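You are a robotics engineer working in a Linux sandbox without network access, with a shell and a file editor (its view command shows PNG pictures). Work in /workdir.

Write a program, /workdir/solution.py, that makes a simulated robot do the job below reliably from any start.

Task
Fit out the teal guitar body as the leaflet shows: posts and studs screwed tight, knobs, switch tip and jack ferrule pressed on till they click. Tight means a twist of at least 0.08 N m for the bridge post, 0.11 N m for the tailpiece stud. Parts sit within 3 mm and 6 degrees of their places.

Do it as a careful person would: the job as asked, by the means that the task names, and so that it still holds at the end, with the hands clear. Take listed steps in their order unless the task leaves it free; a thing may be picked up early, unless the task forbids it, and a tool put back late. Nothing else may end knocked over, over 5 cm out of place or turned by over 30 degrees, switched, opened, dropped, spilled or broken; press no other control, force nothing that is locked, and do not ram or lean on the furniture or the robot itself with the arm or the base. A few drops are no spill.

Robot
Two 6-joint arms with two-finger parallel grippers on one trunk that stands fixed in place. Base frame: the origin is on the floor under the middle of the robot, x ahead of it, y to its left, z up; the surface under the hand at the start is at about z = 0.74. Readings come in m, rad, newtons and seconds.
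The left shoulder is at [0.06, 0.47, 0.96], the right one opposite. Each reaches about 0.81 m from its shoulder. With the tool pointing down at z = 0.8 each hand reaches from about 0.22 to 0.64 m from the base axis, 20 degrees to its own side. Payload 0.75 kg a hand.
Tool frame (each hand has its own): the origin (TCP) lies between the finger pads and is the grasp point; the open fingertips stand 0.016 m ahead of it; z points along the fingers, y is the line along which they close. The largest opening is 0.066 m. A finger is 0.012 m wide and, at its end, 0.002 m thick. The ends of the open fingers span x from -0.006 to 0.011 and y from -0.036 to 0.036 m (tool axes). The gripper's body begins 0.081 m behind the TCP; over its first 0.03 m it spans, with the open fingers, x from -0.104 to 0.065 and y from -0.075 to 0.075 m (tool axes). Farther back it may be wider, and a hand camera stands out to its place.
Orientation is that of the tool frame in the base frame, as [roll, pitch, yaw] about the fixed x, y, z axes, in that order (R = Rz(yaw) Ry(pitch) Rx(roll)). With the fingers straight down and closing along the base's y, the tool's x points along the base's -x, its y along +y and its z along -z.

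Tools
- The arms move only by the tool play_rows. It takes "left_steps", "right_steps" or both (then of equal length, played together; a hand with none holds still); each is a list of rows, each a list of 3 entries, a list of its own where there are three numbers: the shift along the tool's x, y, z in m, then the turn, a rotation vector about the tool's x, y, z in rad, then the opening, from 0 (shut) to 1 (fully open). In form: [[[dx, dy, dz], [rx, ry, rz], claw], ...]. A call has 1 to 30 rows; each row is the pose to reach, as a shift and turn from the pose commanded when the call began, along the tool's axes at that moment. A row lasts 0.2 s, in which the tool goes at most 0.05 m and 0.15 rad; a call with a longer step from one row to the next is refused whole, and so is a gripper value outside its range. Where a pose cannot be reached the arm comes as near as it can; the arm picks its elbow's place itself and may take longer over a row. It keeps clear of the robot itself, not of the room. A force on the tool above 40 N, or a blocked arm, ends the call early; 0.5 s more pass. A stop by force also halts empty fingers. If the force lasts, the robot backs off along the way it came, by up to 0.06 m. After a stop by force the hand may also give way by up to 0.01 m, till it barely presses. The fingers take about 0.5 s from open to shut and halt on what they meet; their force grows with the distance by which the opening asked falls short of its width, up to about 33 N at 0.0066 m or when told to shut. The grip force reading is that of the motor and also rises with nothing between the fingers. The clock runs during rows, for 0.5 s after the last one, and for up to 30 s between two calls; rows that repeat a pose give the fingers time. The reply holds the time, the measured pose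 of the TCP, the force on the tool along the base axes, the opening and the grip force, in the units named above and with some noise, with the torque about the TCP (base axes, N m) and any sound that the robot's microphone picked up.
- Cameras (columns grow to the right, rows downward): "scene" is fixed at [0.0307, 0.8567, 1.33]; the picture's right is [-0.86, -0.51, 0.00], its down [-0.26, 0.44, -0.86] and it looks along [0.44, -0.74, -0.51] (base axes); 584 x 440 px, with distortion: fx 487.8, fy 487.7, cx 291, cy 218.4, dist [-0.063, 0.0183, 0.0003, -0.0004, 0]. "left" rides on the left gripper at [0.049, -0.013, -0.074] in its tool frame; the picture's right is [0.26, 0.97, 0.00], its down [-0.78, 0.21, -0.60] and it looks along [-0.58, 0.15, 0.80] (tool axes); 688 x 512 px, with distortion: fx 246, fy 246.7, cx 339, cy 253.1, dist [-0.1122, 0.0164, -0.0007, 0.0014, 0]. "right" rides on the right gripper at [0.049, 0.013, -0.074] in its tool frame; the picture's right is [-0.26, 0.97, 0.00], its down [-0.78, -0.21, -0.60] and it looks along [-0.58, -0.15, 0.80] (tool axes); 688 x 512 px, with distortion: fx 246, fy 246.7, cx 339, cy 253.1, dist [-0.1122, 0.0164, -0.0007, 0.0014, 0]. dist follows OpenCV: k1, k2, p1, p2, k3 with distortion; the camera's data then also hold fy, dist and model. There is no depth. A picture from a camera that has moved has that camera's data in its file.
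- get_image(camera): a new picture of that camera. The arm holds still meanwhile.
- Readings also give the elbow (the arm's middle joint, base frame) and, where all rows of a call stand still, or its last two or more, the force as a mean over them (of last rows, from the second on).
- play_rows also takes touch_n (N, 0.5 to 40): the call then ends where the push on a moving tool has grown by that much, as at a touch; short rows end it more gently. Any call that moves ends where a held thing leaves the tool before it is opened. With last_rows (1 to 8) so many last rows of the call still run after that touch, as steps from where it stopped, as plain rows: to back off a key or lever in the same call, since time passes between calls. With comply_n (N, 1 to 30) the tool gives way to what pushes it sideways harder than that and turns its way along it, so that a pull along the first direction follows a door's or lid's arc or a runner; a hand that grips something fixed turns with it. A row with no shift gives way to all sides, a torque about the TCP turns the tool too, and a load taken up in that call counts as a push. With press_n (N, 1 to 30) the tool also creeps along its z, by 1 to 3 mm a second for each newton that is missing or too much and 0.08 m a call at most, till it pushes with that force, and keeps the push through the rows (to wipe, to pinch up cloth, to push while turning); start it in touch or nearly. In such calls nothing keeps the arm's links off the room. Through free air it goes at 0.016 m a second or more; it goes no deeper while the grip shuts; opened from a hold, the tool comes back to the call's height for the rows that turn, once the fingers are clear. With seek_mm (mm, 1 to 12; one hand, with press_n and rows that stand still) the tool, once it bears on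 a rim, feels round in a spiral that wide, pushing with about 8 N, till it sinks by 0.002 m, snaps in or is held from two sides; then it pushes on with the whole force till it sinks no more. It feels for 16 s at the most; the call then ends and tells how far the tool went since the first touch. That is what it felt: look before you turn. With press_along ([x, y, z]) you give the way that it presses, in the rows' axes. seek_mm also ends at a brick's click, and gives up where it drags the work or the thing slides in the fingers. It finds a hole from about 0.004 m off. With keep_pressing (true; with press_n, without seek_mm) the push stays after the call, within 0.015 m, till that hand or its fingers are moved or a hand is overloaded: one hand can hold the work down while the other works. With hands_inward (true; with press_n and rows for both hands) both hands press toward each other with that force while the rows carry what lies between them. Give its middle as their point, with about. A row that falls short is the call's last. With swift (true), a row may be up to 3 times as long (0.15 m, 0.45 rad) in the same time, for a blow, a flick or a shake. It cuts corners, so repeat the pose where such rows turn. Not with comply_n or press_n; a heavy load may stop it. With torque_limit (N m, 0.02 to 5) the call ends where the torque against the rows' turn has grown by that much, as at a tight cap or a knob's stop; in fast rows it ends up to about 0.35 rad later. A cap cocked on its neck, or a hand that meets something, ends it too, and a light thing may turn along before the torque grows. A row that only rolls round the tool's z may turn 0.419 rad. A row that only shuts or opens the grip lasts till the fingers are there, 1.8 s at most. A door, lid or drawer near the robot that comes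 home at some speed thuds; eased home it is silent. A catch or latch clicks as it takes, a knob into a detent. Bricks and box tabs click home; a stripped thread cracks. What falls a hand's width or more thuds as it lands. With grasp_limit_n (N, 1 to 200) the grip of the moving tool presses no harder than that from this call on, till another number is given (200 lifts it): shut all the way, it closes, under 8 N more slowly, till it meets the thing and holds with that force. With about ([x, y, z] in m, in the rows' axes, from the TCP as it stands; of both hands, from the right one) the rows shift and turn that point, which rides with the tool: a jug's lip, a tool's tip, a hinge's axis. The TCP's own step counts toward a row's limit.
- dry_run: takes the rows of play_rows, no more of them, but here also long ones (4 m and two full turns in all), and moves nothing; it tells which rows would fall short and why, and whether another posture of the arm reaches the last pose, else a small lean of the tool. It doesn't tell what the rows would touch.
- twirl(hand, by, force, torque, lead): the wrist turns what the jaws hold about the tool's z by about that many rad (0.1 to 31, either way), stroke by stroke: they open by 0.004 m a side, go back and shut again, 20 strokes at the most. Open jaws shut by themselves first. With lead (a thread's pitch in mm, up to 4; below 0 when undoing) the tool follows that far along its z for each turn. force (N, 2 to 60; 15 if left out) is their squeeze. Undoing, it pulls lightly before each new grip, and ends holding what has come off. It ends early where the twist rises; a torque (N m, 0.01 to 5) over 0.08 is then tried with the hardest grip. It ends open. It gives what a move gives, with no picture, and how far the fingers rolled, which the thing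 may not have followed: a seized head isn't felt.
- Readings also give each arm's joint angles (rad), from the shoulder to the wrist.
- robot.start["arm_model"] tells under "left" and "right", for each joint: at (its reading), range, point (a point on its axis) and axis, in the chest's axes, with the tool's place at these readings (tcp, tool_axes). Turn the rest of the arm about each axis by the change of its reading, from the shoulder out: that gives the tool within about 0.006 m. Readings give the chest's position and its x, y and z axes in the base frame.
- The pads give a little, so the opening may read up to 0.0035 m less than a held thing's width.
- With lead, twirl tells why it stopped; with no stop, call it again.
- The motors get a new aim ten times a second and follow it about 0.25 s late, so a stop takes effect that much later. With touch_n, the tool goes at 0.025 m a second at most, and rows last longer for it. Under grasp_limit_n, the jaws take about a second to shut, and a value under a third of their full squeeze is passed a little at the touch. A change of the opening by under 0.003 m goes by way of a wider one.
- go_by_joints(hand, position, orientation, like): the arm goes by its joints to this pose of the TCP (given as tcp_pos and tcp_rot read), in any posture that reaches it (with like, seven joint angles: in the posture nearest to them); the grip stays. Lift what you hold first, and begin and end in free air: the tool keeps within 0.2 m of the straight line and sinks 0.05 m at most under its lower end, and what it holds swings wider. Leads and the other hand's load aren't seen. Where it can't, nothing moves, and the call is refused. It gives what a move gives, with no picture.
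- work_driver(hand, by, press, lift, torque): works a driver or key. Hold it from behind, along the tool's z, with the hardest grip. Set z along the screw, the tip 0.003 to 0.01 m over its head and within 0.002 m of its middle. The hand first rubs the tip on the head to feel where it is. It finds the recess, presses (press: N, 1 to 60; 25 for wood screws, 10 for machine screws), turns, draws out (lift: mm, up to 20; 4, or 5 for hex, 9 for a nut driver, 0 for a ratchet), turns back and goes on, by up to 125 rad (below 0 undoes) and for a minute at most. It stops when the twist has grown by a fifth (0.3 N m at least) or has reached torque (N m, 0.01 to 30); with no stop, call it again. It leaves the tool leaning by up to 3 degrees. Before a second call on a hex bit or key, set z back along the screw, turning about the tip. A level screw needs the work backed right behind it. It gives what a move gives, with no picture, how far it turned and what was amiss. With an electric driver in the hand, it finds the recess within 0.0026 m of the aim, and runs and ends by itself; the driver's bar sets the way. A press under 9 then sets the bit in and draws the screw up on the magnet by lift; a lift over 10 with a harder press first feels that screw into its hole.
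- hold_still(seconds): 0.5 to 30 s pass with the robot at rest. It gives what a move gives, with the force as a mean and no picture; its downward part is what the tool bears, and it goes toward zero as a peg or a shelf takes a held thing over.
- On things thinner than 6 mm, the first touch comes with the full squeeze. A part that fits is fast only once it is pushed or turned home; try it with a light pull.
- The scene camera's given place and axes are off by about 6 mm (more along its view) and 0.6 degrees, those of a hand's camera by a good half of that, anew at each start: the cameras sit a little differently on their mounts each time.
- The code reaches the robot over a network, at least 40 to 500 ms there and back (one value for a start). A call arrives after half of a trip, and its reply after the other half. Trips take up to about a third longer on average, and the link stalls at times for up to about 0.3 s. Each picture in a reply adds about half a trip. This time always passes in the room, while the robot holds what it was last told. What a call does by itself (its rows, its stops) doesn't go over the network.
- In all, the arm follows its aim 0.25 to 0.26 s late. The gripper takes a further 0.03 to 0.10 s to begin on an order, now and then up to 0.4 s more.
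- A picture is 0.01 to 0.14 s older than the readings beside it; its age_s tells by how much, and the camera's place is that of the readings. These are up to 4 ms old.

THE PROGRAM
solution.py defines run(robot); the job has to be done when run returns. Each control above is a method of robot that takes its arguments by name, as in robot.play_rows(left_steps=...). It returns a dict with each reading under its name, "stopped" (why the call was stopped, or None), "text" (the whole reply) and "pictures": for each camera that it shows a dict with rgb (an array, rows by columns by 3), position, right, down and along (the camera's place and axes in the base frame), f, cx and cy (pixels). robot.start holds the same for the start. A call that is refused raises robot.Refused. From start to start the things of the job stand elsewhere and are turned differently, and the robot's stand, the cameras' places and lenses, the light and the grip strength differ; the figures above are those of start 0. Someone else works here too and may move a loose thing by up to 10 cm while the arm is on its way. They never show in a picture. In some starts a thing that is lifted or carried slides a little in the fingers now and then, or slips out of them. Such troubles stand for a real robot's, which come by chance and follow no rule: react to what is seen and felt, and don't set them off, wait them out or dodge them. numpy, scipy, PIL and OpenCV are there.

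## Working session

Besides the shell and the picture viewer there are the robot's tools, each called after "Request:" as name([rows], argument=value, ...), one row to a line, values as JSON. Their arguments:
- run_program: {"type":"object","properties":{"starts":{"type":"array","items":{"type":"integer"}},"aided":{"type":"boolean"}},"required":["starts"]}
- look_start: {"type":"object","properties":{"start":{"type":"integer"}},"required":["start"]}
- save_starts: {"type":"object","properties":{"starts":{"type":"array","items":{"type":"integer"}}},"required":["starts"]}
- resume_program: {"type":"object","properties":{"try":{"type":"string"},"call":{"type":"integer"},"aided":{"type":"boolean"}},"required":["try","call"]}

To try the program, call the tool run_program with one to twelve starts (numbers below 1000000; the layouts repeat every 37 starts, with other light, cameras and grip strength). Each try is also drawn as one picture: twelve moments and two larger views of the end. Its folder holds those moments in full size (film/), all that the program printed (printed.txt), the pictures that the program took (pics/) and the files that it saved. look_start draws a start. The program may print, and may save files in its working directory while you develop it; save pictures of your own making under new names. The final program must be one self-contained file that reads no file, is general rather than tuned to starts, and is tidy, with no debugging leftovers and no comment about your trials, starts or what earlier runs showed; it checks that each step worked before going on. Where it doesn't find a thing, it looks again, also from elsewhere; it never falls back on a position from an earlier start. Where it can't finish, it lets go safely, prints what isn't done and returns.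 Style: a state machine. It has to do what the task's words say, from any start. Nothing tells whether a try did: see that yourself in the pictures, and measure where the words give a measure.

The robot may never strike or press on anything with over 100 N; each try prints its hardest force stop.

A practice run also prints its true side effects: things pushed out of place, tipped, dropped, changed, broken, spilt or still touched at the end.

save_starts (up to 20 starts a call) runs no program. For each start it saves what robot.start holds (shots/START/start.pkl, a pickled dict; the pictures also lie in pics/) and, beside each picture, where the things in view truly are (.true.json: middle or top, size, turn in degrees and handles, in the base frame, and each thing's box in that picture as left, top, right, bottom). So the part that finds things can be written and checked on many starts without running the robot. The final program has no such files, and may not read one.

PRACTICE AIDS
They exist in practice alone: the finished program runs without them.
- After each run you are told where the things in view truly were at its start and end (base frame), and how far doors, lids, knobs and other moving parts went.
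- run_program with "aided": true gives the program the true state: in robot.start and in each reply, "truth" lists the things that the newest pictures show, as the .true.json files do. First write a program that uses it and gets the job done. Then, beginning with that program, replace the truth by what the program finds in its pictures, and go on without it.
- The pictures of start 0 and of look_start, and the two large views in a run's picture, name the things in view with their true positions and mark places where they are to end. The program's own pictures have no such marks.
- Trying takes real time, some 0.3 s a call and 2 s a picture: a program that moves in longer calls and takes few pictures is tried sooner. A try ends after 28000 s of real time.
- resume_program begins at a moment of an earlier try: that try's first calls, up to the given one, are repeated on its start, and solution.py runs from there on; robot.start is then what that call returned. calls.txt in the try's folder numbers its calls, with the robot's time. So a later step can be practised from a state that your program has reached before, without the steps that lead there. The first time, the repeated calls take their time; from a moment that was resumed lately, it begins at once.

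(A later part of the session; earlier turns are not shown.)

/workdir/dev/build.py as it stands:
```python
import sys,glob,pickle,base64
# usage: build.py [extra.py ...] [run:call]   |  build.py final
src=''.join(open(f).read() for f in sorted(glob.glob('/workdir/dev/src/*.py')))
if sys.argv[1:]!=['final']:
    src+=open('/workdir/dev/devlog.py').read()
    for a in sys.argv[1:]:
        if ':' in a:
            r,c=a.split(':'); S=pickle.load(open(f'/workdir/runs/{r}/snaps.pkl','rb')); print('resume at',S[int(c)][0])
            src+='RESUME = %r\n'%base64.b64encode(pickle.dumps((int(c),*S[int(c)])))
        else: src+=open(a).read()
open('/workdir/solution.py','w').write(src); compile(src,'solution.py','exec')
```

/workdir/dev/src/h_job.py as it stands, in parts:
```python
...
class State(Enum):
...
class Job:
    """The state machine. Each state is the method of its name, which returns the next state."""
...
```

Request:
run_program(starts=[10,47,32,106], aided=true)

```text
start 10: the program ran to its end; ended at 395 s after 174 calls; force stops 0; side effects: none; picture: runs/033_start10/film.png
truly, at the start (base frame, m): neck pickup middle [0.443, -0.263, 0.752], turned -84.0 degrees; pickup ring middle [0.705, -0.275, 0.744], turned 175.0 degrees; bridge pickup middle [0.702, -0.38, 0.752], turned -173.0 degrees; pickup ring middle [0.444, -0.366, 0.744], turned -110.0 degrees; guitar bridge middle [0.417, -0.471, 0.746], turned 148.0 degrees; tailpiece middle [0.535, -0.464, 0.746], turned -109.0 degrees; white pickguard middle [0.562, 0.348, 0.758], turned -88.0 degrees; switch washer middle [0.484, 0.4, 0.757], turned -88.0 degrees; bridge post middle [0.342, -0.332, 0.754], turned 78.0 degrees; tailpiece stud middle [0.519, -0.278,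 0.755], turned 154.0 degrees; bridge post middle [0.356, -0.374, 0.754], turned -132.0 degrees; tailpiece stud middle [0.334, -0.238, 0.755], turned -63.0 degrees; volume knob middle [0.407, 0.356, 0.747], turned -74.0 degrees; volume knob middle [0.262, 0.072, 0.747], turned -131.0 degrees; tone knob middle [0.657, 0.348, 0.747], turned -125.0 degrees; tone knob middle [0.712, 0.281, 0.747], turned -21.0 degrees
truly, at the end (base frame, m): neck pickup middle [0.443, -0.263, 0.752], turned -84.0 degrees; pickup ring middle [0.705, -0.275, 0.744], turned 175.0 degrees; bridge pickup middle [0.463, 0.024, 0.782], turned -90.0 degrees; pickup ring middle [0.444, -0.366, 0.744], turned -110.0 degrees; guitar bridge middle [0.417, -0.471, 0.746], turned 148.0 degrees; tailpiece middle [0.535, -0.464, 0.746], turned -109.0 degrees; white pickguard middle [0.562, 0.348, 0.758], turned -88.0 degrees; switch washer middle [0.484, 0.4, 0.757], turned -88.0 degrees; bridge post middle [0.342, -0.332, 0.754], turned 78.0 degrees; tailpiece stud middle [0.519, -0.278, 0.755], turned 154.0 degrees; bridge post middle [0.356, -0.374, 0.754], turned -132.0 degrees; tailpiece stud middle [0.334, -0.238, 0.755], turned -63.0 degrees; volume knob middle [0.262, 0.072, 0.747], turned -131.0 degrees; tone knob middle [0.657, 0.348, 0.747], turned -125.0 degrees; tone knob middle [0.712, 0.281, 0.747], turned -21.0 degrees; switch tip middle [0.258, 0.263, 0.749], turned -106.0 degrees
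calls 174 pics 37 sim 395 wall 566 cpu 193 mem 293 left []

start 47: the program ran to its end; ended at 368 s after 162 calls; force stops 0; side effects: none; picture: runs/033_start47/film.png
truly, at the start (base frame, m): neck pickup middle [0.443, -0.263, 0.752], turned -84.0 degrees; pickup ring middle [0.705, -0.275, 0.744], turned 175.0 degrees; bridge pickup middle [0.702, -0.38, 0.752], turned -173.0 degrees; pickup ring middle [0.444, -0.366, 0.744], turned -110.0 degrees; guitar bridge middle [0.417, -0.471, 0.746], turned 148.0 degrees; tailpiece middle [0.535, -0.464, 0.746], turned -109.0 degrees; white pickguard middle [0.562, 0.348, 0.758], turned -88.0 degrees; switch washer middle [0.484, 0.4, 0.757], turned -88.0 degrees; bridge post middle [0.342, -0.332, 0.754], turned 78.0 degrees; tailpiece stud middle [0.519, -0.278, 0.755], turned 154.0 degrees; bridge post middle [0.356, -0.374, 0.754], turned -132.0 degrees; tailpiece stud middle [0.334, -0.238, 0.755], turned -63.0 degrees; volume knob middle [0.407, 0.356, 0.747], turned -74.0 degrees; volume knob middle [0.262, 0.072, 0.747], turned -131.0 degrees; tone knob middle [0.657, 0.348, 0.747], turned -125.0 degrees; tone knob middle [0.712, 0.281, 0.747], turned -21.0 degrees
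truly, at the end (base frame, m): neck pickup middle [0.443, -0.263, 0.752], turned -84.0 degrees; pickup ring middle [0.705, -0.275, 0.744], turned 175.0 degrees; bridge pickup middle [0.463, 0.024, 0.782], turned -90.0 degrees; pickup ring middle [0.444, -0.366, 0.744], turned -110.0 degrees; guitar bridge middle [0.417, -0.471, 0.746], turned 148.0 degrees; tailpiece middle [0.535, -0.464, 0.746], turned -109.0 degrees; white pickguard middle [0.562, 0.348, 0.758], turned -88.0 degrees; switch washer middle [0.484, 0.4, 0.757], turned -88.0 degrees; bridge post middle [0.342, -0.332, 0.754], turned 78.0 degrees; tailpiece stud middle [0.519, -0.278, 0.755], turned 154.0 degrees; bridge post middle [0.356, -0.374, 0.754], turned -132.0 degrees; tailpiece stud middle [0.334, -0.238, 0.755], turned -63.0 degrees; volume knob middle [0.407, 0.356, 0.747], turned -74.0 degrees; volume knob middle [0.262, 0.072, 0.747], turned -131.0 degrees; tone knob middle [0.657, 0.348, 0.747], turned -125.0 degrees; tone knob middle [0.712, 0.281, 0.747], turned -21.0 degrees
calls 162 pics 36 sim 368 wall 543 cpu 189 mem 290 left []

start 32: the program ran to its end; ended at 419 s after 178 calls; force stops 0; side effects: none; picture: runs/033_start32/film.png
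truly, at the start (base frame, m): neck pickup middle [0.5, -0.461, 0.752], turned -120.0 degrees; pickup ring middle [0.459, -0.248, 0.744], turned -103.0 degrees; bridge pickup middle [0.382, -0.354, 0.752], turned -3.0 degrees; pickup ring middle [0.48, -0.33, 0.744], turned -94.0 degrees; guitar bridge middle [0.393, -0.46, 0.746], turned -9.0 degrees; tailpiece middle [0.708, -0.396, 0.746], turned 8.0 degrees; white pickguard middle [0.573, 0.375, 0.758], turned -90.0 degrees; switch washer middle [0.498, 0.43, 0.757], turned -90.0 degrees; bridge post middle [0.321, -0.26, 0.754], turned 96.0 degrees; tailpiece stud middle [0.285, -0.385, 0.755], turned 172.0 degrees; bridge post middle [0.702, -0.268, 0.754], turned 147.0 degrees; tailpiece stud middle [0.319, -0.324, 0.755], turned -88.0 degrees; volume knob middle [0.363, 0.451, 0.747], turned 132.0 degrees; volume knob middle [0.401, 0.513, 0.747], turned 28.0 degrees; tone knob middle [0.408, 0.336, 0.747], turned -80.0 degrees; tone knob middle [0.306, 0.367, 0.747], turned 82.0 degrees
truly, at the end (base frame, m): neck pickup middle [0.542, -0.506, 0.752], turned -119.0 degrees; pickup ring middle [0.459, -0.248, 0.744], turned -103.0 degrees; bridge pickup middle [0.382, -0.354, 0.752], turned -3.0 degrees; pickup ring middle [0.48, -0.33, 0.744], turned -94.0 degrees; guitar bridge middle [0.393, -0.46, 0.746], turned -9.0 degrees; tailpiece middle [0.463, 0.125, 0.79], turned -90.0 degrees; white pickguard middle [0.573, 0.375, 0.758], turned -90.0 degrees; switch washer middle [0.498, 0.43, 0.757], turned -90.0 degrees; bridge post middle [0.321, -0.26, 0.754], turned 96.0 degrees; tailpiece stud middle [0.285, -0.385, 0.755], turned 172.0 degrees; bridge post middle [0.702, -0.268, 0.754], turned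 147.0 degrees; tailpiece stud middle [0.319, -0.324, 0.755], turned -88.0 degrees; tone knob middle [0.408, 0.336, 0.747], turned -80.0 degrees; switch tip middle [0.398, 0.291, 0.749], turned 36.0 degrees; trim board middle [0.538, 0.375, 0.751], turned -90.0 degrees; stud block middle [0.573, -0.315, 0.749], turned -90.0 degrees
calls 178 pics 38 sim 418 wall 595 cpu 209 mem 293 left []

start 106: the program ran to its end; ended at 396 s after 173 calls; force stops 0; side effects: none; picture: runs/033_start106/film.png
truly, at the start (base frame, m): neck pickup middle [0.5, -0.461, 0.752], turned -120.0 degrees; pickup ring middle [0.459, -0.248, 0.744], turned -103.0 degrees; bridge pickup middle [0.382, -0.354, 0.752], turned -3.0 degrees; pickup ring middle [0.48, -0.33, 0.744], turned -94.0 degrees; guitar bridge middle [0.393, -0.46, 0.746], turned -9.0 degrees; tailpiece middle [0.708, -0.396, 0.746], turned 8.0 degrees; white pickguard middle [0.573, 0.375, 0.758], turned -90.0 degrees; switch washer middle [0.498, 0.43, 0.757], turned -90.0 degrees; bridge post middle [0.321, -0.26, 0.754], turned 96.0 degrees; tailpiece stud middle [0.285, -0.385, 0.755], turned 172.0 degrees; bridge post middle [0.702, -0.268, 0.754], turned 147.0 degrees; tailpiece stud middle [0.319, -0.324, 0.755], turned -88.0 degrees; volume knob middle [0.363, 0.451, 0.747], turned 132.0 degrees; volume knob middle [0.401, 0.513, 0.747], turned 28.0 degrees; tone knob middle [0.408, 0.336, 0.747], turned -80.0 degrees; tone knob middle [0.306, 0.367, 0.747], turned 82.0 degrees
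truly, at the end (base frame, m): neck pickup middle [0.5, -0.461, 0.752], turned -120.0 degrees; pickup ring middle [0.459, -0.248, 0.744], turned -103.0 degrees; bridge pickup middle [0.382, -0.354, 0.752], turned -3.0 degrees; pickup ring middle [0.48, -0.33, 0.744], turned -94.0 degrees; guitar bridge middle [0.393, -0.46, 0.746], turned -9.0 degrees; tailpiece middle [0.464, 0.126, 0.79], turned 90.0 degrees; white pickguard middle [0.573, 0.375, 0.758], turned -90.0 degrees; switch washer middle [0.498, 0.43, 0.757], turned -90.0 degrees; bridge post middle [0.321, -0.26, 0.754], turned 96.0 degrees; tailpiece stud middle [0.285, -0.385, 0.755], turned 172.0 degrees; bridge post middle [0.702, -0.268, 0.754], turned 147.0 degrees; tailpiece stud middle [0.319, -0.324, 0.755], turned -88.0 degrees; volume knob middle [0.363, 0.451, 0.747], turned 132.0 degrees; volume knob middle [0.401, 0.513, 0.747], turned 28.0 degrees; tone knob middle [0.408, 0.336, 0.747], turned -80.0 degrees; tone knob middle [0.306, 0.367, 0.747], turned 82.0 degrees
calls 173 pics 38 sim 396 wall 587 cpu 203 mem 286 left []
```

```bash
cd /workdir/dev; python3 s.py 033 | sed -e 's/{#\([0-9]*\) [a-z]* hand out of reach[^}]*}/{OOR\1}/g' | cut -c1-400; grep -h -A7 "NUDGE" ../runs/033*/out.txt | grep -E "NUDGE|travel|weigh|!" | cut -c1-200; cp -r src old/src_033
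```

```text
== 033_start10
survey @@ body [465.2 73.5 785. -90.5]
6 #50 R41(c67.2) NUDGE S#54 SC:e14/0.52t0=t0 R41(c19.0)ff D L12> {SLIP#123} S#124 SC:e20/0.64t0=t0 L12>? I V76,76, W | calls 174 pics 37 sim 395 wall 566 cpu 193 mem 293 left []
== 033_start106
survey @@ body [465.3 82. 785. -89.4]
2 #50 R48(c70.8) NUDGE S#54 SC:e19/0.63t4=t0 R48(c32.1)f3(cal1.9)t16 D S#102 SC:e21/0.71t2=t0 R0f D L0> I V77,78, W | calls 173 pics 38 sim 396 wall 587 cpu 203 mem 286 left []
== 033_start32
survey -tip @@ {OOR49} body [464.7 80.6 785. -89.6]
2 #51 R48(c124.0) NUDGE S#55 SC:e21/0.65t4=t0 R48(c33.3)f3(cal1.9)t16 D S#108 SC:e23/0.73t1=t0 R0f D L0> I V71,72, W | calls 178 pics 38 sim 418 wall 595 cpu 209 mem 293 left []
== 033_start47
survey @@ body [465.9 73.1 785. -90.6]
6 #50 L49(cinf) NUDGE S#54 SC:e15/0.54t0=t0 R49(c26.0)f4t8 D S#104 SC:e18/0.63t0=t0 L12> I V73,74, W | calls 162 pics 36 sim 368 wall 543 cpu 189 mem 290 left []
 NUDGE #50 t124
    travel#52 [ 3.5 -0.7  1.2] gap 0.0
   weigh#71 e18/0.70(760,-381,752)t2 e16/0.74(761,-381,749)t179 e12/0.54(758,-390,752)t2 yaw 170 tilt 0 foot 740
   weigh#84 e14/0.52(760,-380,752)t0 e17/0.71(760,-380,749)t176 e9/0.43(762,-370,752)t0 yaw 170 tilt 0 foot 740
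 NUDGE #50 t128
    travel#52 [-0.3  1.6 -2.2] gap 0.0
   weigh#71 e15/0.63(778,-380,747)t1 e13/0.71(590,-343,761)t104 e8/0.53(571,-344,763)t5 yaw 24 tilt 0 foot 740
   weigh#84 e19/0.63(778,-381,747)t4 e10/0.44(779,-381,745)t21 e10/0.45(778,-381,746)t60 yaw 24 tilt 0 foot 740
 NUDGE #51 t131
    travel#53 [1.3 3.  2.4] gap 0.0
   weigh#72 e16/0.66(779,-381,745)t9 e15/0.76(587,-327,763)t104 e12/0.67(593,-310,767)t75 yaw 26 tilt 0 foot 740
   weigh#85 e21/0.65(780,-380,745)t4 e11/0.49(781,-379,743)t160 yaw 26 tilt 0 foot 740
 NUDGE #50 t125
    travel#52 [ 2.7 -1.8  1. ] gap 0.0
   weigh#71 e19/0.73(767,-381,752)t2 e13/0.58(769,-371,752)t2 e9/0.49(771,-361,752)t3 yaw 170 tilt 0 foot 740
   weigh#84 e15/0.54(767,-381,753)t0 e17/0.70(767,-381,750)t176 e9/0.43(769,-371,752)t0 yaw 170 tilt 0 foot 740
```

```bash
cd /workdir/dev; cat > cap.py <<'EOF'
_se = Job.search
Job.search = lambda s: State.WITHDRAW if LOG.last['time'] > 2900 else _se(s)
EOF
python3 build.py cap.py
```

```text
(no output)
```

Request:
run_program(starts=[135,136,137,138,139,140,141,142,143,144], aided=true)

```text
start 135: the program ran to its end; ended at 2771 s after 1424 calls; force stops 0; side effects: none; picture: runs/034_start135/film.png
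truly, at the start (base frame, m): neck pickup middle [0.489, -0.503, 0.752], turned -39.0 degrees; pickup ring middle [0.468, -0.262, 0.744], turned -89.0 degrees; bridge pickup middle [0.314, -0.335, 0.752], turned -136.0 degrees; pickup ring middle [0.715, -0.469, 0.744], turned 133.0 degrees; guitar bridge middle [0.365, -0.442, 0.746], turned -102.0 degrees; tailpiece middle [0.654, -0.236, 0.746], turned 14.0 degrees; white pickguard middle [0.562, 0.408, 0.758], turned -86.0 degrees; switch washer middle [0.483, 0.458, 0.757], turned -86.0 degrees; bridge post middle [0.384, -0.235, 0.754], turned 29.0 degrees; tailpiece stud middle [0.649, -0.362, 0.755], turned 107.0 degrees; bridge post middle [0.463, -0.431, 0.754], turned -24.0 degrees; tailpiece stud middle [0.67, -0.285, 0.749], turned -159.0 degrees; volume knob middle [0.321, 0.318, 0.747], turned 135.0 degrees; volume knob middle [0.672, 0.238, 0.747], turned 124.0 degrees; tone knob middle [0.405, 0.342, 0.747], turned 20.0 degrees; tone knob middle [0.717, 0.372, 0.747], turned -33.0 degrees
truly, at the end (base frame, m): neck pickup middle [0.462, -0.059, 0.782], turned -89.0 degrees; pickup ring middle [0.463, 0.028, 0.788], turned 91.0 degrees; bridge pickup middle [0.463, 0.027, 0.782], turned 91.0 degrees; pickup ring middle [0.462, -0.059, 0.788], turned 91.0 degrees; guitar bridge middle [0.461, 0.079, 0.798], turned -90.0 degrees; tailpiece middle [0.46, 0.128, 0.79], turned 90.0 degrees; white pickguard middle [0.39, -0.027, 0.785], turned -89.0 degrees; switch washer middle [0.547, -0.107, 0.785], turned -127.0 degrees; bridge post middle [0.499, 0.08, 0.788], turned 67.0 degrees; tailpiece stud middle [0.502, 0.128, 0.788], turned 24.0 degrees; bridge post middle [0.425, 0.079, 0.788],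 turned 99.0 degrees; tailpiece stud middle [0.42, 0.127, 0.788], turned 34.0 degrees; volume knob middle [0.371, 0.086, 0.794], turned 118.0 degrees; volume knob middle [0.331, 0.116, 0.794], turned 37.0 degrees; tone knob middle [0.376, 0.159, 0.794], turned -9.0 degrees; tone knob middle [0.336, 0.177, 0.794], turned -16.0 degrees
calls 1424 pics 226 sim 2771 wall 3055 cpu 738 mem 308 left []

start 136: the program ran to its end; ended at 1858 s after 1008 calls; force stops 0; side effects: none; picture: runs/034_start136/film.png
truly, at the start (base frame, m): neck pickup middle [0.745, -0.335, 0.752], turned 33.0 degrees; pickup ring middle [0.348, -0.288, 0.744], turned 88.0 degrees; bridge pickup middle [0.537, -0.498, 0.752], turned -63.0 degrees; pickup ring middle [0.47, -0.418, 0.744], turned -82.0 degrees; guitar bridge middle [0.334, -0.423, 0.746], turned -120.0 degrees; tailpiece middle [0.44, -0.543, 0.746], turned 179.0 degrees; white pickguard middle [0.573, 0.325, 0.758], turned -90.0 degrees; switch washer middle [0.498, 0.38, 0.757], turned -90.0 degrees; bridge post middle [0.291, -0.484, 0.754], turned 85.0 degrees; tailpiece stud middle [0.452, -0.305, 0.755], turned 150.0 degrees; bridge post middle [0.388, -0.395, 0.75], turned 11.0 degrees; tailpiece stud middle [0.382, -0.486, 0.755], turned 40.0 degrees; volume knob middle [0.397, 0.388, 0.747], turned -96.0 degrees; volume knob middle [0.351, 0.348, 0.747], turned 70.0 degrees; tone knob middle [0.312, 0.293, 0.747], turned 2.0 degrees; tone knob middle [0.401, 0.316, 0.747], turned 50.0 degrees
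truly, at the end (base frame, m): neck pickup middle [0.461, -0.11, 0.782], turned 90.0 degrees; pickup ring middle [0.462, -0.025, 0.788], turned -89.0 degrees; bridge pickup middle [0.461, -0.025, 0.782], turned 91.0 degrees; pickup ring middle [0.462, -0.11, 0.788], turned -90.0 degrees; guitar bridge middle [0.461, 0.029, 0.798], turned 91.0 degrees; tailpiece middle [0.46, 0.076, 0.79], turned 91.0 degrees; white pickguard middle [0.389, -0.077, 0.785], turned -90.0 degrees; switch washer middle [0.546, -0.159, 0.785], turned -128.0 degrees; tailpiece stud middle [0.502, 0.077, 0.788], turned -140.0 degrees; bridge post middle [0.424, 0.028, 0.788], turned -165.0 degrees; tailpiece stud middle [0.42, 0.076, 0.788], turned 146.0 degrees; volume knob middle [0.331, 0.065, 0.794], turned -136.0 degrees; volume knob middle [0.371, 0.035, 0.794], turned 42.0 degrees; tone knob middle [0.376, 0.108, 0.794], turned -14.0 degrees; tone knob middle [0.336, 0.126, 0.794], turned 34.0 degrees; switch tip middle [0.546, -0.159, 0.8], turned -137.0 degrees
calls 1008 pics 123 sim 1858 wall 2124 cpu 239 mem 290 left []

start 137: the program ran to its end; ended at 1454 s after 826 calls; force stops 0; side effects: none; picture: runs/034_start137/film.png
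truly, at the start (base frame, m): neck pickup middle [0.518, -0.449, 0.752], turned -179.0 degrees; pickup ring middle [0.644, -0.21, 0.744], turned 74.0 degrees; bridge pickup middle [0.322, -0.341, 0.752], turned -2.0 degrees; pickup ring middle [0.345, -0.445, 0.744], turned -58.0 degrees; guitar bridge middle [0.254, -0.304, 0.746], turned -5.0 degrees; tailpiece middle [0.313, -0.222, 0.746], turned 155.0 degrees; white pickguard middle [0.523, 0.425, 0.758], turned -90.0 degrees; switch washer middle [0.448, 0.48, 0.757], turned -90.0 degrees; bridge post middle [0.384, -0.25, 0.754], turned -93.0 degrees; tailpiece stud middle [0.428, -0.326, 0.755], turned -176.0 degrees; bridge post middle [0.449, -0.383, 0.754], turned -7.0 degrees; tailpiece stud middle [0.6, -0.372, 0.755], turned -99.0 degrees; volume knob middle [0.376, 0.417, 0.747], turned -49.0 degrees; volume knob middle [0.337, 0.567, 0.747], turned 157.0 degrees; tone knob middle [0.248, 0.34, 0.747], turned -140.0 degrees; tone knob middle [0.313, 0.348, 0.747], turned 84.0 degrees
truly, at the end (base frame, m): neck pickup middle [0.412, -0.008, 0.782], turned 91.0 degrees; pickup ring middle [0.41, 0.076, 0.788], turned 90.0 degrees; bridge pickup middle [0.41, 0.076, 0.782], turned 91.0 degrees; pickup ring middle [0.412, -0.008, 0.788], turned 91.0 degrees; guitar bridge middle [0.41, 0.13, 0.798], turned 91.0 degrees; tailpiece middle [0.409, 0.178, 0.79], turned -90.0 degrees; white pickguard middle [0.339, 0.024, 0.785], turned -89.0 degrees; switch washer middle [0.497, -0.057, 0.785], turned -114.0 degrees; tailpiece stud middle [0.451, 0.178, 0.788], turned -84.0 degrees; bridge post middle [0.374, 0.129, 0.788], turned 93.0 degrees; tailpiece stud middle [0.369, 0.177, 0.788], turned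 -20.0 degrees; volume knob middle [0.32, 0.136, 0.794], turned -78.0 degrees; volume knob middle [0.28, 0.165, 0.794], turned 83.0 degrees; tone knob middle [0.285, 0.226, 0.794], turned -154.0 degrees; tone knob middle [0.325, 0.209, 0.794], turned 70.0 degrees; switch tip middle [0.497, -0.057, 0.8], turned 175.0 degrees
calls 826 pics 106 sim 1454 wall 1787 cpu 158 mem 285 left []

start 138: the program ran to its end; ended at 1737 s after 962 calls; force stops 0; side effects: none; picture: runs/034_start138/film.png
truly, at the start (base frame, m): neck pickup middle [0.33, -0.268, 0.752], turned -79.0 degrees; pickup ring middle [0.463, -0.251, 0.744], turned -103.0 degrees; bridge pickup middle [0.391, -0.355, 0.752], turned 93.0 degrees; pickup ring middle [0.686, -0.371, 0.744], turned -65.0 degrees; guitar bridge middle [0.488, -0.324, 0.746], turned 73.0 degrees; tailpiece middle [0.464, -0.51, 0.746], turned -102.0 degrees; white pickguard middle [0.575, 0.384, 0.758], turned -88.0 degrees; switch washer middle [0.498, 0.437, 0.757], turned -88.0 degrees; bridge post middle [0.494, -0.39, 0.754], turned 40.0 degrees; tailpiece stud middle [0.312, -0.379, 0.755], turned -5.0 degrees; bridge post middle [0.378, -0.454, 0.754], turned -51.0 degrees; tailpiece stud middle [0.45, -0.255, 0.755], turned 153.0 degrees; volume knob middle [0.42, 0.362, 0.747], turned 154.0 degrees; volume knob middle [0.292, 0.371, 0.747], turned -167.0 degrees; tone knob middle [0.337, 0.324, 0.747], turned -146.0 degrees; tone knob middle [0.408, 0.431, 0.747], turned 171.0 degrees
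truly, at the end (base frame, m): neck pickup middle [0.463, -0.059, 0.782], turned 90.0 degrees; pickup ring middle [0.462, 0.028, 0.788], turned 90.0 degrees; bridge pickup middle [0.462, 0.027, 0.782], turned -90.0 degrees; pickup ring middle [0.463, -0.058, 0.788], turned -90.0 degrees; guitar bridge middle [0.463, 0.079, 0.798], turned -90.0 degrees; tailpiece middle [0.461, 0.128, 0.79], turned 90.0 degrees; white pickguard middle [0.389, -0.025, 0.785], turned -90.0 degrees; switch washer middle [0.546, -0.108, 0.785], turned -127.0 degrees; bridge post middle [0.499, 0.08, 0.788], turned 109.0 degrees; tailpiece stud middle [0.503, 0.128, 0.788], turned 98.0 degrees; bridge post middle [0.425, 0.08, 0.788], turned -43.0 degrees; tailpiece stud middle [0.421, 0.128, 0.788], turned -147.0 degrees; volume knob middle [0.372, 0.086, 0.794], turned 124.0 degrees; volume knob middle [0.332, 0.116, 0.794], turned 164.0 degrees; tone knob middle [0.377, 0.159, 0.794], turned -161.0 degrees; tone knob middle [0.336, 0.177, 0.794], turned 126.0 degrees
calls 962 pics 128 sim 1737 wall 1992 cpu 275 mem 287 left []

start 139: the program ran to its end; ended at 1567 s after 805 calls; force stops 0; side effects: none; picture: runs/034_start139/film.png
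truly, at the start (base frame, m): neck pickup middle [0.308, -0.155, 0.752], turned -90.0 degrees; pickup ring middle [0.56, -0.373, 0.744], turned -76.0 degrees; bridge pickup middle [0.329, -0.247, 0.752], turned 23.0 degrees; pickup ring middle [0.434, -0.176, 0.744], turned -95.0 degrees; guitar bridge middle [0.241, -0.176, 0.746], turned -8.0 degrees; tailpiece middle [0.412, -0.425, 0.746], turned -81.0 degrees; white pickguard middle [0.528, 0.477, 0.758], turned -90.0 degrees; switch washer middle [0.452, 0.532, 0.757], turned -90.0 degrees; bridge post middle [0.431, -0.241, 0.754], turned 171.0 degrees; tailpiece stud middle [0.597, -0.111, 0.755], turned 170.0 degrees; bridge post middle [0.407, -0.298, 0.754], turned 7.0 degrees; tailpiece stud middle [0.285, -0.381, 0.755], turned 167.0 degrees; volume knob middle [0.513, 0.594, 0.747], turned 146.0 degrees; volume knob middle [0.284, 0.383, 0.747], turned -65.0 degrees; tone knob middle [0.376, 0.536, 0.747], turned 81.0 degrees; tone knob middle [0.704, 0.46, 0.747], turned 70.0 degrees
truly, at the end (base frame, m): neck pickup middle [0.412, 0.041, 0.782], turned 91.0 degrees; pickup ring middle [0.412, 0.042, 0.788], turned 91.0 degrees; bridge pickup middle [0.41, 0.127, 0.782], turned 91.0 degrees; pickup ring middle [0.41, 0.127, 0.788], turned 91.0 degrees; guitar bridge middle [0.411, 0.179, 0.798], turned -90.0 degrees; tailpiece middle [0.409, 0.227, 0.79], turned -90.0 degrees; white pickguard middle [0.339, 0.074, 0.785], turned -89.0 degrees; switch washer middle [0.496, -0.007, 0.785], turned 159.0 degrees; bridge post middle [0.447, 0.18, 0.788], turned -125.0 degrees; tailpiece stud middle [0.451, 0.228, 0.788], turned -113.0 degrees; bridge post middle [0.373, 0.179, 0.788], turned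 0.0 degrees; volume knob middle [0.28, 0.215, 0.794], turned 101.0 degrees; volume knob middle [0.32, 0.186, 0.794], turned -80.0 degrees; tone knob middle [0.325, 0.259, 0.794], turned 21.0 degrees; tone knob middle [0.285, 0.276, 0.794], turned -35.0 degrees; switch tip middle [0.496, -0.008, 0.8], turned -30.0 degrees
calls 805 pics 109 sim 1567 wall 1854 cpu 224 mem 289 left []

start 140: the program ran to its end; ended at 1929 s after 881 calls; force stops 0; side effects: none; picture: runs/034_start140/film.png
truly, at the start (base frame, m): neck pickup middle [0.362, -0.17, 0.752], turned 93.0 degrees; pickup ring middle [0.435, -0.384, 0.744], turned 77.0 degrees; bridge pickup middle [0.721, -0.213, 0.752], turned 56.0 degrees; pickup ring middle [0.474, -0.239, 0.744], turned -98.0 degrees; guitar bridge middle [0.349, -0.27, 0.746], turned 147.0 degrees; tailpiece middle [0.525, -0.38, 0.746], turned -2.0 degrees; white pickguard middle [0.551, 0.475, 0.758], turned -87.0 degrees; switch washer middle [0.473, 0.526, 0.757], turned -87.0 degrees; bridge post middle [0.432, -0.232, 0.762], turned -76.0 degrees; tailpiece stud middle [0.445, -0.312, 0.755], turned 34.0 degrees; bridge post middle [0.289, -0.142, 0.754], turned 180.0 degrees; tailpiece stud middle [0.64, -0.218, 0.755], turned 81.0 degrees; volume knob middle [0.316, 0.438, 0.747], turned 153.0 degrees; volume knob middle [0.357, 0.549, 0.747], turned 27.0 degrees; tone knob middle [0.406, 0.404, 0.747], turned -104.0 degrees; tone knob middle [0.734, 0.387, 0.747], turned 100.0 degrees
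truly, at the end (base frame, m): neck pickup middle [0.461, 0.042, 0.782], turned 90.0 degrees; pickup ring middle [0.462, 0.043, 0.788], turned -90.0 degrees; bridge pickup middle [0.46, 0.128, 0.782], turned -90.0 degrees; pickup ring middle [0.461, 0.127, 0.788], turned 90.0 degrees; guitar bridge middle [0.461, 0.18, 0.798], turned -90.0 degrees; tailpiece middle [0.46, 0.228, 0.79], turned 90.0 degrees; white pickguard middle [0.389, 0.074, 0.785], turned -90.0 degrees; switch washer middle [0.546, -0.008, 0.785], turned -69.0 degrees; bridge post middle [0.424, 0.18, 0.788], turned -37.0 degrees; bridge post middle [0.498, 0.18, 0.788], turned -126.0 degrees; tailpiece stud middle [0.501, 0.228, 0.788], turned 158.0 degrees; volume knob middle [0.371, 0.187, 0.794], turned 108.0 degrees; volume knob middle [0.331, 0.216, 0.794], turned -32.0 degrees; tone knob middle [0.375, 0.26, 0.794], turned -119.0 degrees; tone knob middle [0.335, 0.277, 0.794], turned 12.0 degrees; switch tip middle [0.546, -0.007, 0.8], turned -157.0 degrees
calls 881 pics 116 sim 1929 wall 2116 cpu 199 mem 289 left []

start 141: the program ran to its end; ended at 1436 s after 738 calls; force stops 0; side effects: none; picture: runs/034_start141/film.png
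truly, at the start (base frame, m): neck pickup middle [0.312, -0.242, 0.752], turned -89.0 degrees; pickup ring middle [0.425, -0.475, 0.744], turned 147.0 degrees; bridge pickup middle [0.359, -0.315, 0.752], turned -126.0 degrees; pickup ring middle [0.472, -0.304, 0.744], turned 93.0 degrees; guitar bridge middle [0.344, -0.426, 0.746], turned 18.0 degrees; tailpiece middle [0.704, -0.223, 0.746], turned -114.0 degrees; white pickguard middle [0.58, 0.406, 0.758], turned -89.0 degrees; switch washer middle [0.504, 0.46, 0.757], turned -89.0 degrees; bridge post middle [0.469, -0.332, 0.754], turned -121.0 degrees; tailpiece stud middle [0.287, -0.322, 0.755], turned -8.0 degrees; bridge post middle [0.696, -0.301, 0.754], turned -132.0 degrees; tailpiece stud middle [0.461, -0.224, 0.755], turned 127.0 degrees; volume knob middle [0.429, 0.407, 0.747], turned -47.0 degrees; volume knob middle [0.443, 0.295, 0.747], turned 73.0 degrees; tone knob middle [0.345, 0.475, 0.747], turned 179.0 degrees; tone knob middle [0.3, 0.319, 0.747], turned 98.0 degrees
truly, at the end (base frame, m): neck pickup middle [0.462, -0.059, 0.782], turned -90.0 degrees; pickup ring middle [0.462, -0.059, 0.788], turned 91.0 degrees; bridge pickup middle [0.462, 0.027, 0.782], turned 90.0 degrees; pickup ring middle [0.463, 0.028, 0.788], turned -90.0 degrees; guitar bridge middle [0.461, 0.079, 0.798], turned -90.0 degrees; tailpiece middle [0.461, 0.128, 0.79], turned 91.0 degrees; white pickguard middle [0.391, -0.027, 0.79], turned -91.0 degrees; switch washer middle [0.546, -0.108, 0.785], turned -127.0 degrees; bridge post middle [0.498, 0.08, 0.788], turned -171.0 degrees; tailpiece stud middle [0.42, 0.127, 0.788], turned 67.0 degrees; bridge post middle [0.424, 0.079, 0.788],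 turned -97.0 degrees; tailpiece stud middle [0.502, 0.128, 0.788], turned 43.0 degrees; volume knob middle [0.331, 0.116, 0.794], turned -91.0 degrees; volume knob middle [0.371, 0.086, 0.794], turned 59.0 degrees; tone knob middle [0.336, 0.177, 0.794], turned 134.0 degrees; tone knob middle [0.376, 0.159, 0.794], turned 83.0 degrees
calls 738 pics 97 sim 1436 wall 1632 cpu 149 mem 291 left []

start 142: the program ran to its end; ended at 2272 s after 1103 calls; force stops 0; side effects: none; picture: runs/034_start142/film.png
truly, at the start (base frame, m): neck pickup middle [0.733, -0.289, 0.752], turned 33.0 degrees; pickup ring middle [0.44, -0.424, 0.744], turned 10.0 degrees; bridge pickup middle [0.331, -0.327, 0.752], turned -83.0 degrees; pickup ring middle [0.339, -0.251, 0.744], turned -111.0 degrees; guitar bridge middle [0.338, -0.414, 0.746], turned 164.0 degrees; tailpiece middle [0.685, -0.442, 0.746], turned -133.0 degrees; white pickguard middle [0.528, 0.36, 0.758], turned -100.0 degrees; switch washer middle [0.464, 0.428, 0.757], turned -100.0 degrees; bridge post middle [0.449, -0.336, 0.75], turned -159.0 degrees; tailpiece stud middle [0.497, -0.227, 0.755], turned -169.0 degrees; bridge post middle [0.426, -0.247, 0.754], turned 124.0 degrees; tailpiece stud middle [0.421, -0.298, 0.755], turned -67.0 degrees; volume knob middle [0.617, 0.528, 0.747], turned 3.0 degrees; volume knob middle [0.617, 0.295, 0.747], turned 71.0 degrees; tone knob middle [0.319, 0.425, 0.747], turned 77.0 degrees; tone knob middle [0.475, 0.542, 0.747], turned -176.0 degrees
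truly, at the end (base frame, m): neck pickup middle [0.462, -0.059, 0.782], turned 90.0 degrees; pickup ring middle [0.463, -0.059, 0.788], turned 91.0 degrees; bridge pickup middle [0.462, 0.027, 0.782], turned 90.0 degrees; pickup ring middle [0.462, 0.027, 0.788], turned 90.0 degrees; guitar bridge middle [0.461, 0.079, 0.798], turned -89.0 degrees; tailpiece middle [0.461, 0.128, 0.79], turned 90.0 degrees; white pickguard middle [0.39, -0.027, 0.785], turned -89.0 degrees; switch washer middle [0.547, -0.108, 0.785], turned -128.0 degrees; bridge post middle [0.425, 0.079, 0.788], turned -5.0 degrees; bridge post middle [0.499, 0.079, 0.788], turned 177.0 degrees; tailpiece stud middle [0.413, 0.093, 0.792], turned 122.0 degrees; volume knob middle [0.331, 0.115, 0.794], turned -41.0 degrees; volume knob middle [0.372, 0.086, 0.794], turned 27.0 degrees; tone knob middle [0.376, 0.159, 0.794], turned 47.0 degrees; tone knob middle [0.336, 0.176, 0.794], turned 124.0 degrees; switch tip middle [0.547, -0.108, 0.8], turned 56.0 degrees
calls 1103 pics 146 sim 2272 wall 2382 cpu 263 mem 297 left []

start 143: the program ran to its end; ended at 1844 s after 902 calls; force stops 0; side effects: none; picture: runs/034_start143/film.png
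truly, at the start (base frame, m): neck pickup middle [0.5, -0.461, 0.752], turned -120.0 degrees; pickup ring middle [0.459, -0.248, 0.744], turned -103.0 degrees; bridge pickup middle [0.382, -0.354, 0.752], turned -3.0 degrees; pickup ring middle [0.48, -0.33, 0.744], turned -94.0 degrees; guitar bridge middle [0.393, -0.46, 0.746], turned -9.0 degrees; tailpiece middle [0.708, -0.396, 0.746], turned 8.0 degrees; white pickguard middle [0.573, 0.375, 0.758], turned -90.0 degrees; switch washer middle [0.498, 0.43, 0.757], turned -90.0 degrees; bridge post middle [0.321, -0.26, 0.754], turned 96.0 degrees; tailpiece stud middle [0.285, -0.385, 0.755], turned 172.0 degrees; bridge post middle [0.702, -0.268, 0.754], turned 147.0 degrees; tailpiece stud middle [0.319, -0.324, 0.755], turned -88.0 degrees; volume knob middle [0.363, 0.451, 0.747], turned 132.0 degrees; volume knob middle [0.401, 0.513, 0.747], turned 28.0 degrees; tone knob middle [0.408, 0.336, 0.747], turned -80.0 degrees; tone knob middle [0.306, 0.367, 0.747], turned 82.0 degrees
truly, at the end (base frame, m): neck pickup middle [0.462, -0.058, 0.782], turned -89.0 degrees; pickup ring middle [0.463, 0.029, 0.788], turned 91.0 degrees; bridge pickup middle [0.462, 0.028, 0.782], turned 91.0 degrees; pickup ring middle [0.462, -0.058, 0.788], turned -89.0 degrees; guitar bridge middle [0.462, 0.08, 0.798], turned 90.0 degrees; tailpiece middle [0.46, 0.129, 0.79], turned -90.0 degrees; white pickguard middle [0.39, -0.025, 0.785], turned -89.0 degrees; switch washer middle [0.546, -0.107, 0.785], turned -127.0 degrees; bridge post middle [0.424, 0.08, 0.788], turned -148.0 degrees; volume knob middle [0.371, 0.087, 0.794], turned 87.0 degrees; volume knob middle [0.331, 0.116, 0.794], turned -32.0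 degrees; tone knob middle [0.375, 0.16, 0.794], turned -109.0 degrees; tone knob middle [0.335, 0.177, 0.794], turned 68.0 degrees; switch tip middle [0.547, -0.107, 0.799], turned -24.0 degrees; jack ferrule middle [0.41, 0.214, 0.782], turned 39.0 degrees; trim board middle [0.538, 0.375, 0.751], turned -90.0 degrees
calls 902 pics 115 sim 1844 wall 2017 cpu 202 mem 289 left []

start 144: the program ran to its end; ended at 1692 s after 834 calls; force stops 0; side effects: none; picture: runs/034_start144/film.png
truly, at the start (base frame, m): neck pickup middle [0.323, -0.195, 0.752], turned -82.0 degrees; pickup ring middle [0.686, -0.275, 0.744], turned 38.0 degrees; bridge pickup middle [0.447, -0.457, 0.752], turned -135.0 degrees; pickup ring middle [0.366, -0.343, 0.744], turned -177.0 degrees; guitar bridge middle [0.291, -0.338, 0.746], turned 3.0 degrees; white pickguard middle [0.573, 0.425, 0.758], turned -90.0 degrees; switch washer middle [0.498, 0.48, 0.757], turned -90.0 degrees; bridge post middle [0.401, -0.183, 0.754], turned -154.0 degrees; tailpiece stud middle [0.402, -0.233, 0.755], turned 33.0 degrees; bridge post middle [0.43, -0.35, 0.754], turned 134.0 degrees; tailpiece stud middle [0.284, -0.256, 0.755], turned 94.0 degrees; volume knob middle [0.424, 0.569, 0.747], turned -128.0 degrees; volume knob middle [0.306, 0.338, 0.747], turned 85.0 degrees; tone knob middle [0.437, 0.403, 0.747], turned -15.0 degrees; tone knob middle [0.363, 0.577, 0.747], turned -15.0 degrees; switch tip middle [0.514, 0.57, 0.749], turned -15.0 degrees
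truly, at the end (base frame, m): neck pickup middle [0.463, -0.008, 0.782], turned 90.0 degrees; pickup ring middle [0.461, 0.077, 0.788], turned 90.0 degrees; bridge pickup middle [0.461, 0.077, 0.782], turned 90.0 degrees; pickup ring middle [0.463, -0.007, 0.788], turned -90.0 degrees; guitar bridge middle [0.461, 0.13, 0.798], turned -90.0 degrees; tailpiece middle [0.461, 0.178, 0.79], turned -89.0 degrees; white pickguard middle [0.389, 0.025, 0.785], turned -90.0 degrees; switch washer middle [0.547, -0.058, 0.785], turned -113.0 degrees; bridge post middle [0.499, 0.13, 0.788], turned -134.0 degrees; tailpiece stud middle [0.503, 0.178, 0.788], turned 98.0 degrees; bridge post middle [0.425, 0.13, 0.788], turned -166.0 degrees; tailpiece stud middle [0.421, 0.178, 0.788], turned 171.0 degrees; volume knob middle [0.332, 0.167, 0.794], turned 171.0 degrees; volume knob middle [0.372, 0.137, 0.794], turned 70.0 degrees; tone knob middle [0.377, 0.21, 0.794], turned -44.0 degrees; tone knob middle [0.337, 0.228, 0.794], turned -75.0 degrees
calls 834 pics 110 sim 1692 wall 1936 cpu 227 mem 293 left []
```

```bash
cd /workdir/dev; sed -n '/^STEP 10/,/^STEP 11/p' ../runs/034_start141/out.txt | cut -c1-170; python3 s.py 034_start142 | cut -c1-500 | head -14
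```

```text
STEP 10 pickguard #534 t1107
 PLAN #534 t1107
   plan left cost 0.4 gcost 0.0 lean 4 seats 1 [-10.4   4.   -0.3] places 76 width 39
 APPROACH #536 t1118
    travel#537 [-2.1 -0.4 -2.4] gap 63.2
   fit#538 0.82 [-0.4  0.2 -0.9 -0.5  0.4 -0.5]
 TAKE #538 t1122
    sink[9.] [ 1.8  1.1 11.7  0.1] F [ 2 -1  3]
    sink[4.] [0.8 0.  4.6 0.1] F [1 0 2]
    sink[0.2] [0.9 0.1 0.9 0.1] F [1 0 2]
    sink[0.2] [ 0.6 -0.  -0.   0.1] F [1 0 2]
    settled#542 True
    gap 38.6 9.4
    gap 38.2 32.3
 CARRY #544 t1130
   dest 1 [389.5 -24.4 784.9] tilt 0 lean 4 cost 0.2 stretch 0.579
    travel#545 [-0.3  1.5 -2.6] gap 38.2
   fit#546 0.66 [-0.6 -0.1  3.  -0.8 -0.6 -1.1]
   inspect True [-0.7  0.3 -3.4 -0.5 -0.7 -0.7]
 INSERT #546 t1136
    sink[10.9] [-0.3 -0.6 10.7 -0. ] F [-6  9  1]
    sink[7.9] [-1.   0.8  7.3  0. ] F [-4  8  2]
    stir[5.9 4.2 1.1 1. ] [ 0.6 -0.5  4.8 -0.1] F [-5  7  5]
    stir[4.7 4.2 1.9 2. ] [ 0.6 -0.5  4.7 -0.1] F [ 2 -3  9]
    stir[4.7 3.7 1.1 2.5] [ 0.6 -0.5  4.8 -0.1] F [-6  8  6]
 VERIFY #554 t1150
   cal#556 [ 0.2 -0.3  0.3]
   fit#556 0.72 [ 1.4 -0.5  2.6  2.   0.9 -1.1]
   fit#556 0.73 [ 1.4 -0.7  3.2  2.6  2.1 -1.2]
STEP 11 jack ferrule #556 t1151
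== 034_start142
survey -post -stud body [467.5 77. 785. -90.1]
0 #46 R0f D L8>f D L8>>f D L8> I V78,78,
1 #126 S#126 SC:e8/0.58t124=t126 R96(c30.8)t63 D S#173 SC:e7/0.54t60=t60 R32> I V71,72,
0 #223 R! 25.3 T!0.31 T!0.32 V86,86,
1 #273 R! 25.2 T!0.23 T!0.25 V81,82,
2 #316 R16f D L4> I V78,79,
3 #356 R4f D L0>> I(stir4) V81,82,
4 #399 S#399 SC:e10/0.72t1=t180 R4ff D L0(f33) S#454 SC:e9/0.68t0=t180 L0> I V43,70,
3 #506 R! 38.8 T!0.15 T!0.17 V85,86,
4 #557 R V61,77, R V68,70, R 49.6 T0.59 51.8 T0.59 54.1 T0.59 V73,75, R 80.0 T0.59 82.3 T0.59 84.6 T0.59 V71,74,
5 #735 R4~f D L4> I V73,74,
6 #778 R24> I V68,62,
7 #800 R45(c22.7)fff D R4>> I V74,75,
```

```bash
cd /workdir/dev; sed -n '/^STEP 4.*#399/,/^STEP 3/p' ../runs/034_start142/out.txt | grep -v -E "cal#|travel" | cut -c1-200 | head -90; sed -n '/^STEP 4.*#557/,/^STEP 5/p' ../runs/034_start142/out.txt | grep -v -E "cal#|travel|sink" | cut -c1-170 | head -24
```

```text
STEP 4 tailpiece stud #399 t744
 PLAN #399 t744
 SEARCH #399 t744
   weigh#418 e8/0.77(423,-299,740)t1 e7/0.70(423,-298,757)t177 e4/0.51(423,-296,751)t41 yaw -67 tilt 180 foot 740
 SCRUTINISE #418 t765
   weigh#431 e10/0.72(423,-299,741)t1 e10/0.67(423,-299,755)t179 yaw -67 tilt 180 foot 740
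 PLAN #431 t804
   plan right cost 4.2 gcost 0.0 lean 4 seats 1 [ 0.3 -0.3 20.3] places 18 width 17
 APPROACH #431 t804
   fit#433 0.68 [ 0.4 -0.1 -1.1  0.   0.1 -0. ]
 TAKE #433 t809
    sink[9.] [0.5 2.  9.6 0.3] F [1 1 2]
    sink[4.] [ 0.1 -0.1  4.4 -0.2] F [-1  0  3]
    sink[0.2] [-1.  -0.5  0.3 -0.2] F [-1  0  3]
    sink[0.2] [-1.1 -0.5  0.2 -0.1] F [-2  0  4]
    sink[0.2] [ 0.6 -0.1 -0.1  0.1] F [0 0 2]
    settled#438 True
    gap 15.9 7.8
    gap 15.3 31.7
 CARRY #440 t818
   dest 0 [376.8   4.  785. ] tilt 0 lean 4 cost 0.0 stretch 0.562
   fit#442 0.74 [ 0.  -0.2 -1.6 -2.1  1.3 -0.1]
   inspect True [ 0.2 -0.2  1.6 -0.1  2.5  0. ]
   dest 0 [376.8   4.  785. ] tilt 0 lean 7 cost 0.1 stretch 0.552
   fit#444 0.77 [ 0.   0.  -0.1 -0.   0.   0. ]
   inspect True [-0.  0.  0.  0. -0. -0.]
 SET_DOWN #444 t825
    sink[5.] [0.1 2.1 6.9 0.1] F [1 2 2]
    sink[2.] [-0.5  0.9  3.3  0.1] F [0 0 3]
    sink[-0.7] [-0.9 -0.  -0.6 -0. ] F [0 0 3]
 PLAN #450 t832
   plan left cost 0.1 gcost 0.0 lean 0 seats 1 [ 0.  0. 20.] places 18 width 17
 APPROACH #452 t836
   fit#454 0.33 [-1.2 -0.9 -0.1 -0.1  0.  -0. ]
 SEARCH #454 t840
   weigh#471 e9/0.71(374,3,784)t1 e9/0.65(374,2,800)t177 yaw -41 tilt 180 foot 784
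 SCRUTINISE #471 t858
   weigh#484 e9/0.68(374,2,784)t0 e9/0.63(374,2,800)t178 yaw -41 tilt 180 foot 784
 PLAN #484 t898
   plan left cost 0.1 gcost 0.0 lean 0 seats 1 [ 0.  0. 20.] places 18 width 17
 APPROACH #484 t898
   fit#486 0.72 [ 0.1  0.1 -0.2 -0.3 -0.1  0. ]
 TAKE #486 t906
    sink[9.] [ 1.3 -1.1 12.1  0.1] F [0 0 2]
    sink[4.] [ 0.7 -0.5  5.   0.1] F [ 1 -2  3]
    sink[0.2] [-0.7  1.4 -1.7 -0.1] F [-6  7  1]
    sink[0.2] [-0.8  1.2 -2.4 -0.1] F [-5  8  2]
    sink[0.2] [-0.1  0.   1.2 -0.1] F [-3  5  3]
    settled#493 True
    gap 16.1 6.6
    gap 15.3 31.9
 CARRY #495 t921
   dest 1 [425.6 125.8 773.2] tilt 0 lean 0 cost 0.1 stretch 0.508
   fit#497 0.70 [ 0.6  0.1  1.3 -0.4 -2.3  0.1]
   inspect True [-0.1 -0.  -0.  -0.  -0.1  0. ]
 INSERT #497 t924
    sink[9.6] [ 1.9 -0.7 12.3 -0.1] F [ 1 -1  2]
    sink[6.6] [-0.5  1.3  5.2 -0.2] F [-4  4  1]
    stir[4.6 1.9 1.1 1. ] [-0.5 -0.7 -0.2  0.3] F [ 2 -2  2]
    stir[-0.2 -4.3  1.1  2.5] [-0.6 -0.6 -7.3  0.4] F [ 1 -2  2]
 VERIFY #504 t934
   fit#506 0.43 [ 1.1 -0.1 -0.1  0.4 -0.5  0.5]
   fit#506 0.70 [-1.3  0.2 -6.7  0.2 -0.1  0.3]
STEP 3 tailpiece stud #506 t936
STEP 4 tailpiece stud #557 t1062
 REACH_SCREW #557 t1062
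 RUN_DOWN #559 t1065
    settled#562 True
    roll#564 5.40 True [ 0.9 -0.6 -5.6] tip [ 0.9 -0.7 -1.6] lvl -4.0 gap 6.2 lag 6.9 T 0.00 Fz 2 yaw 53 tilt 180 foot 789
 VERIFY #566 t1080
   fit#568 0.61 [ 0.4 -0.9 -2.9 -1.8  1.2 -0.9]
   fit#568 0.77 [-1.  -0.5 -6.6 -0.4  1.6 -7.8]
 REACH_SCREW #568 t1081
 RUN_DOWN #571 t1092
    settled#578 True
    roll#580 5.40 True [ 1.9 -0.9 -6.9] tip [ 1.9 -0.9 -2.9] lvl -4.0 gap 15.6 lag 6.0 T -0.01 Fz 0 yaw 92 tilt 179 foot 789
    roll#581 -5.39 True [ 1.2 -1.7 -6.2] tip [ 1.1 -1.6 -1.2] lvl -5.1 gap 24.7 lag -9.6 T -0.07 Fz 0 yaw 92 tilt 180 foot 789
 RUN_DOWN #581 t1110
    settled#587 True
    roll#589 5.40 True [ 2.1 -1.  -5.8] tip [ 2.1 -1.  -0.7] lvl -5.1 gap 15.6 lag 3.5 T 0.03 Fz 1 yaw 153 tilt 180 foot 790
    roll#590 -5.39 True [ 1.8 -1.7 -5.4] tip [ 1.7 -1.6  0.7] lvl -6.1 gap 24.7 lag -6.5 T -0.01 Fz 0 yaw 153 tilt 180 foot 789
 RUN_DOWN #590 t1124
    settled#593 True
    roll#595 5.40 True [ 0.5  0.3 -5.6] tip [0.6 0.2 0.6] lvl -6.1 gap 6.0 lag 5.0 T -0.02 Fz 0 yaw -155 tilt 179 foot 789
 VERIFY #597 t1136
   fit#599 0.68 [ 1.8  0.  -3.8  0.2  1.2 -0.5]
   fit#599 0.70 [ 1.7 -0.3 -4.2 -0.4  1.2 11.3]
 REACH_SCREW #599 t1137
```

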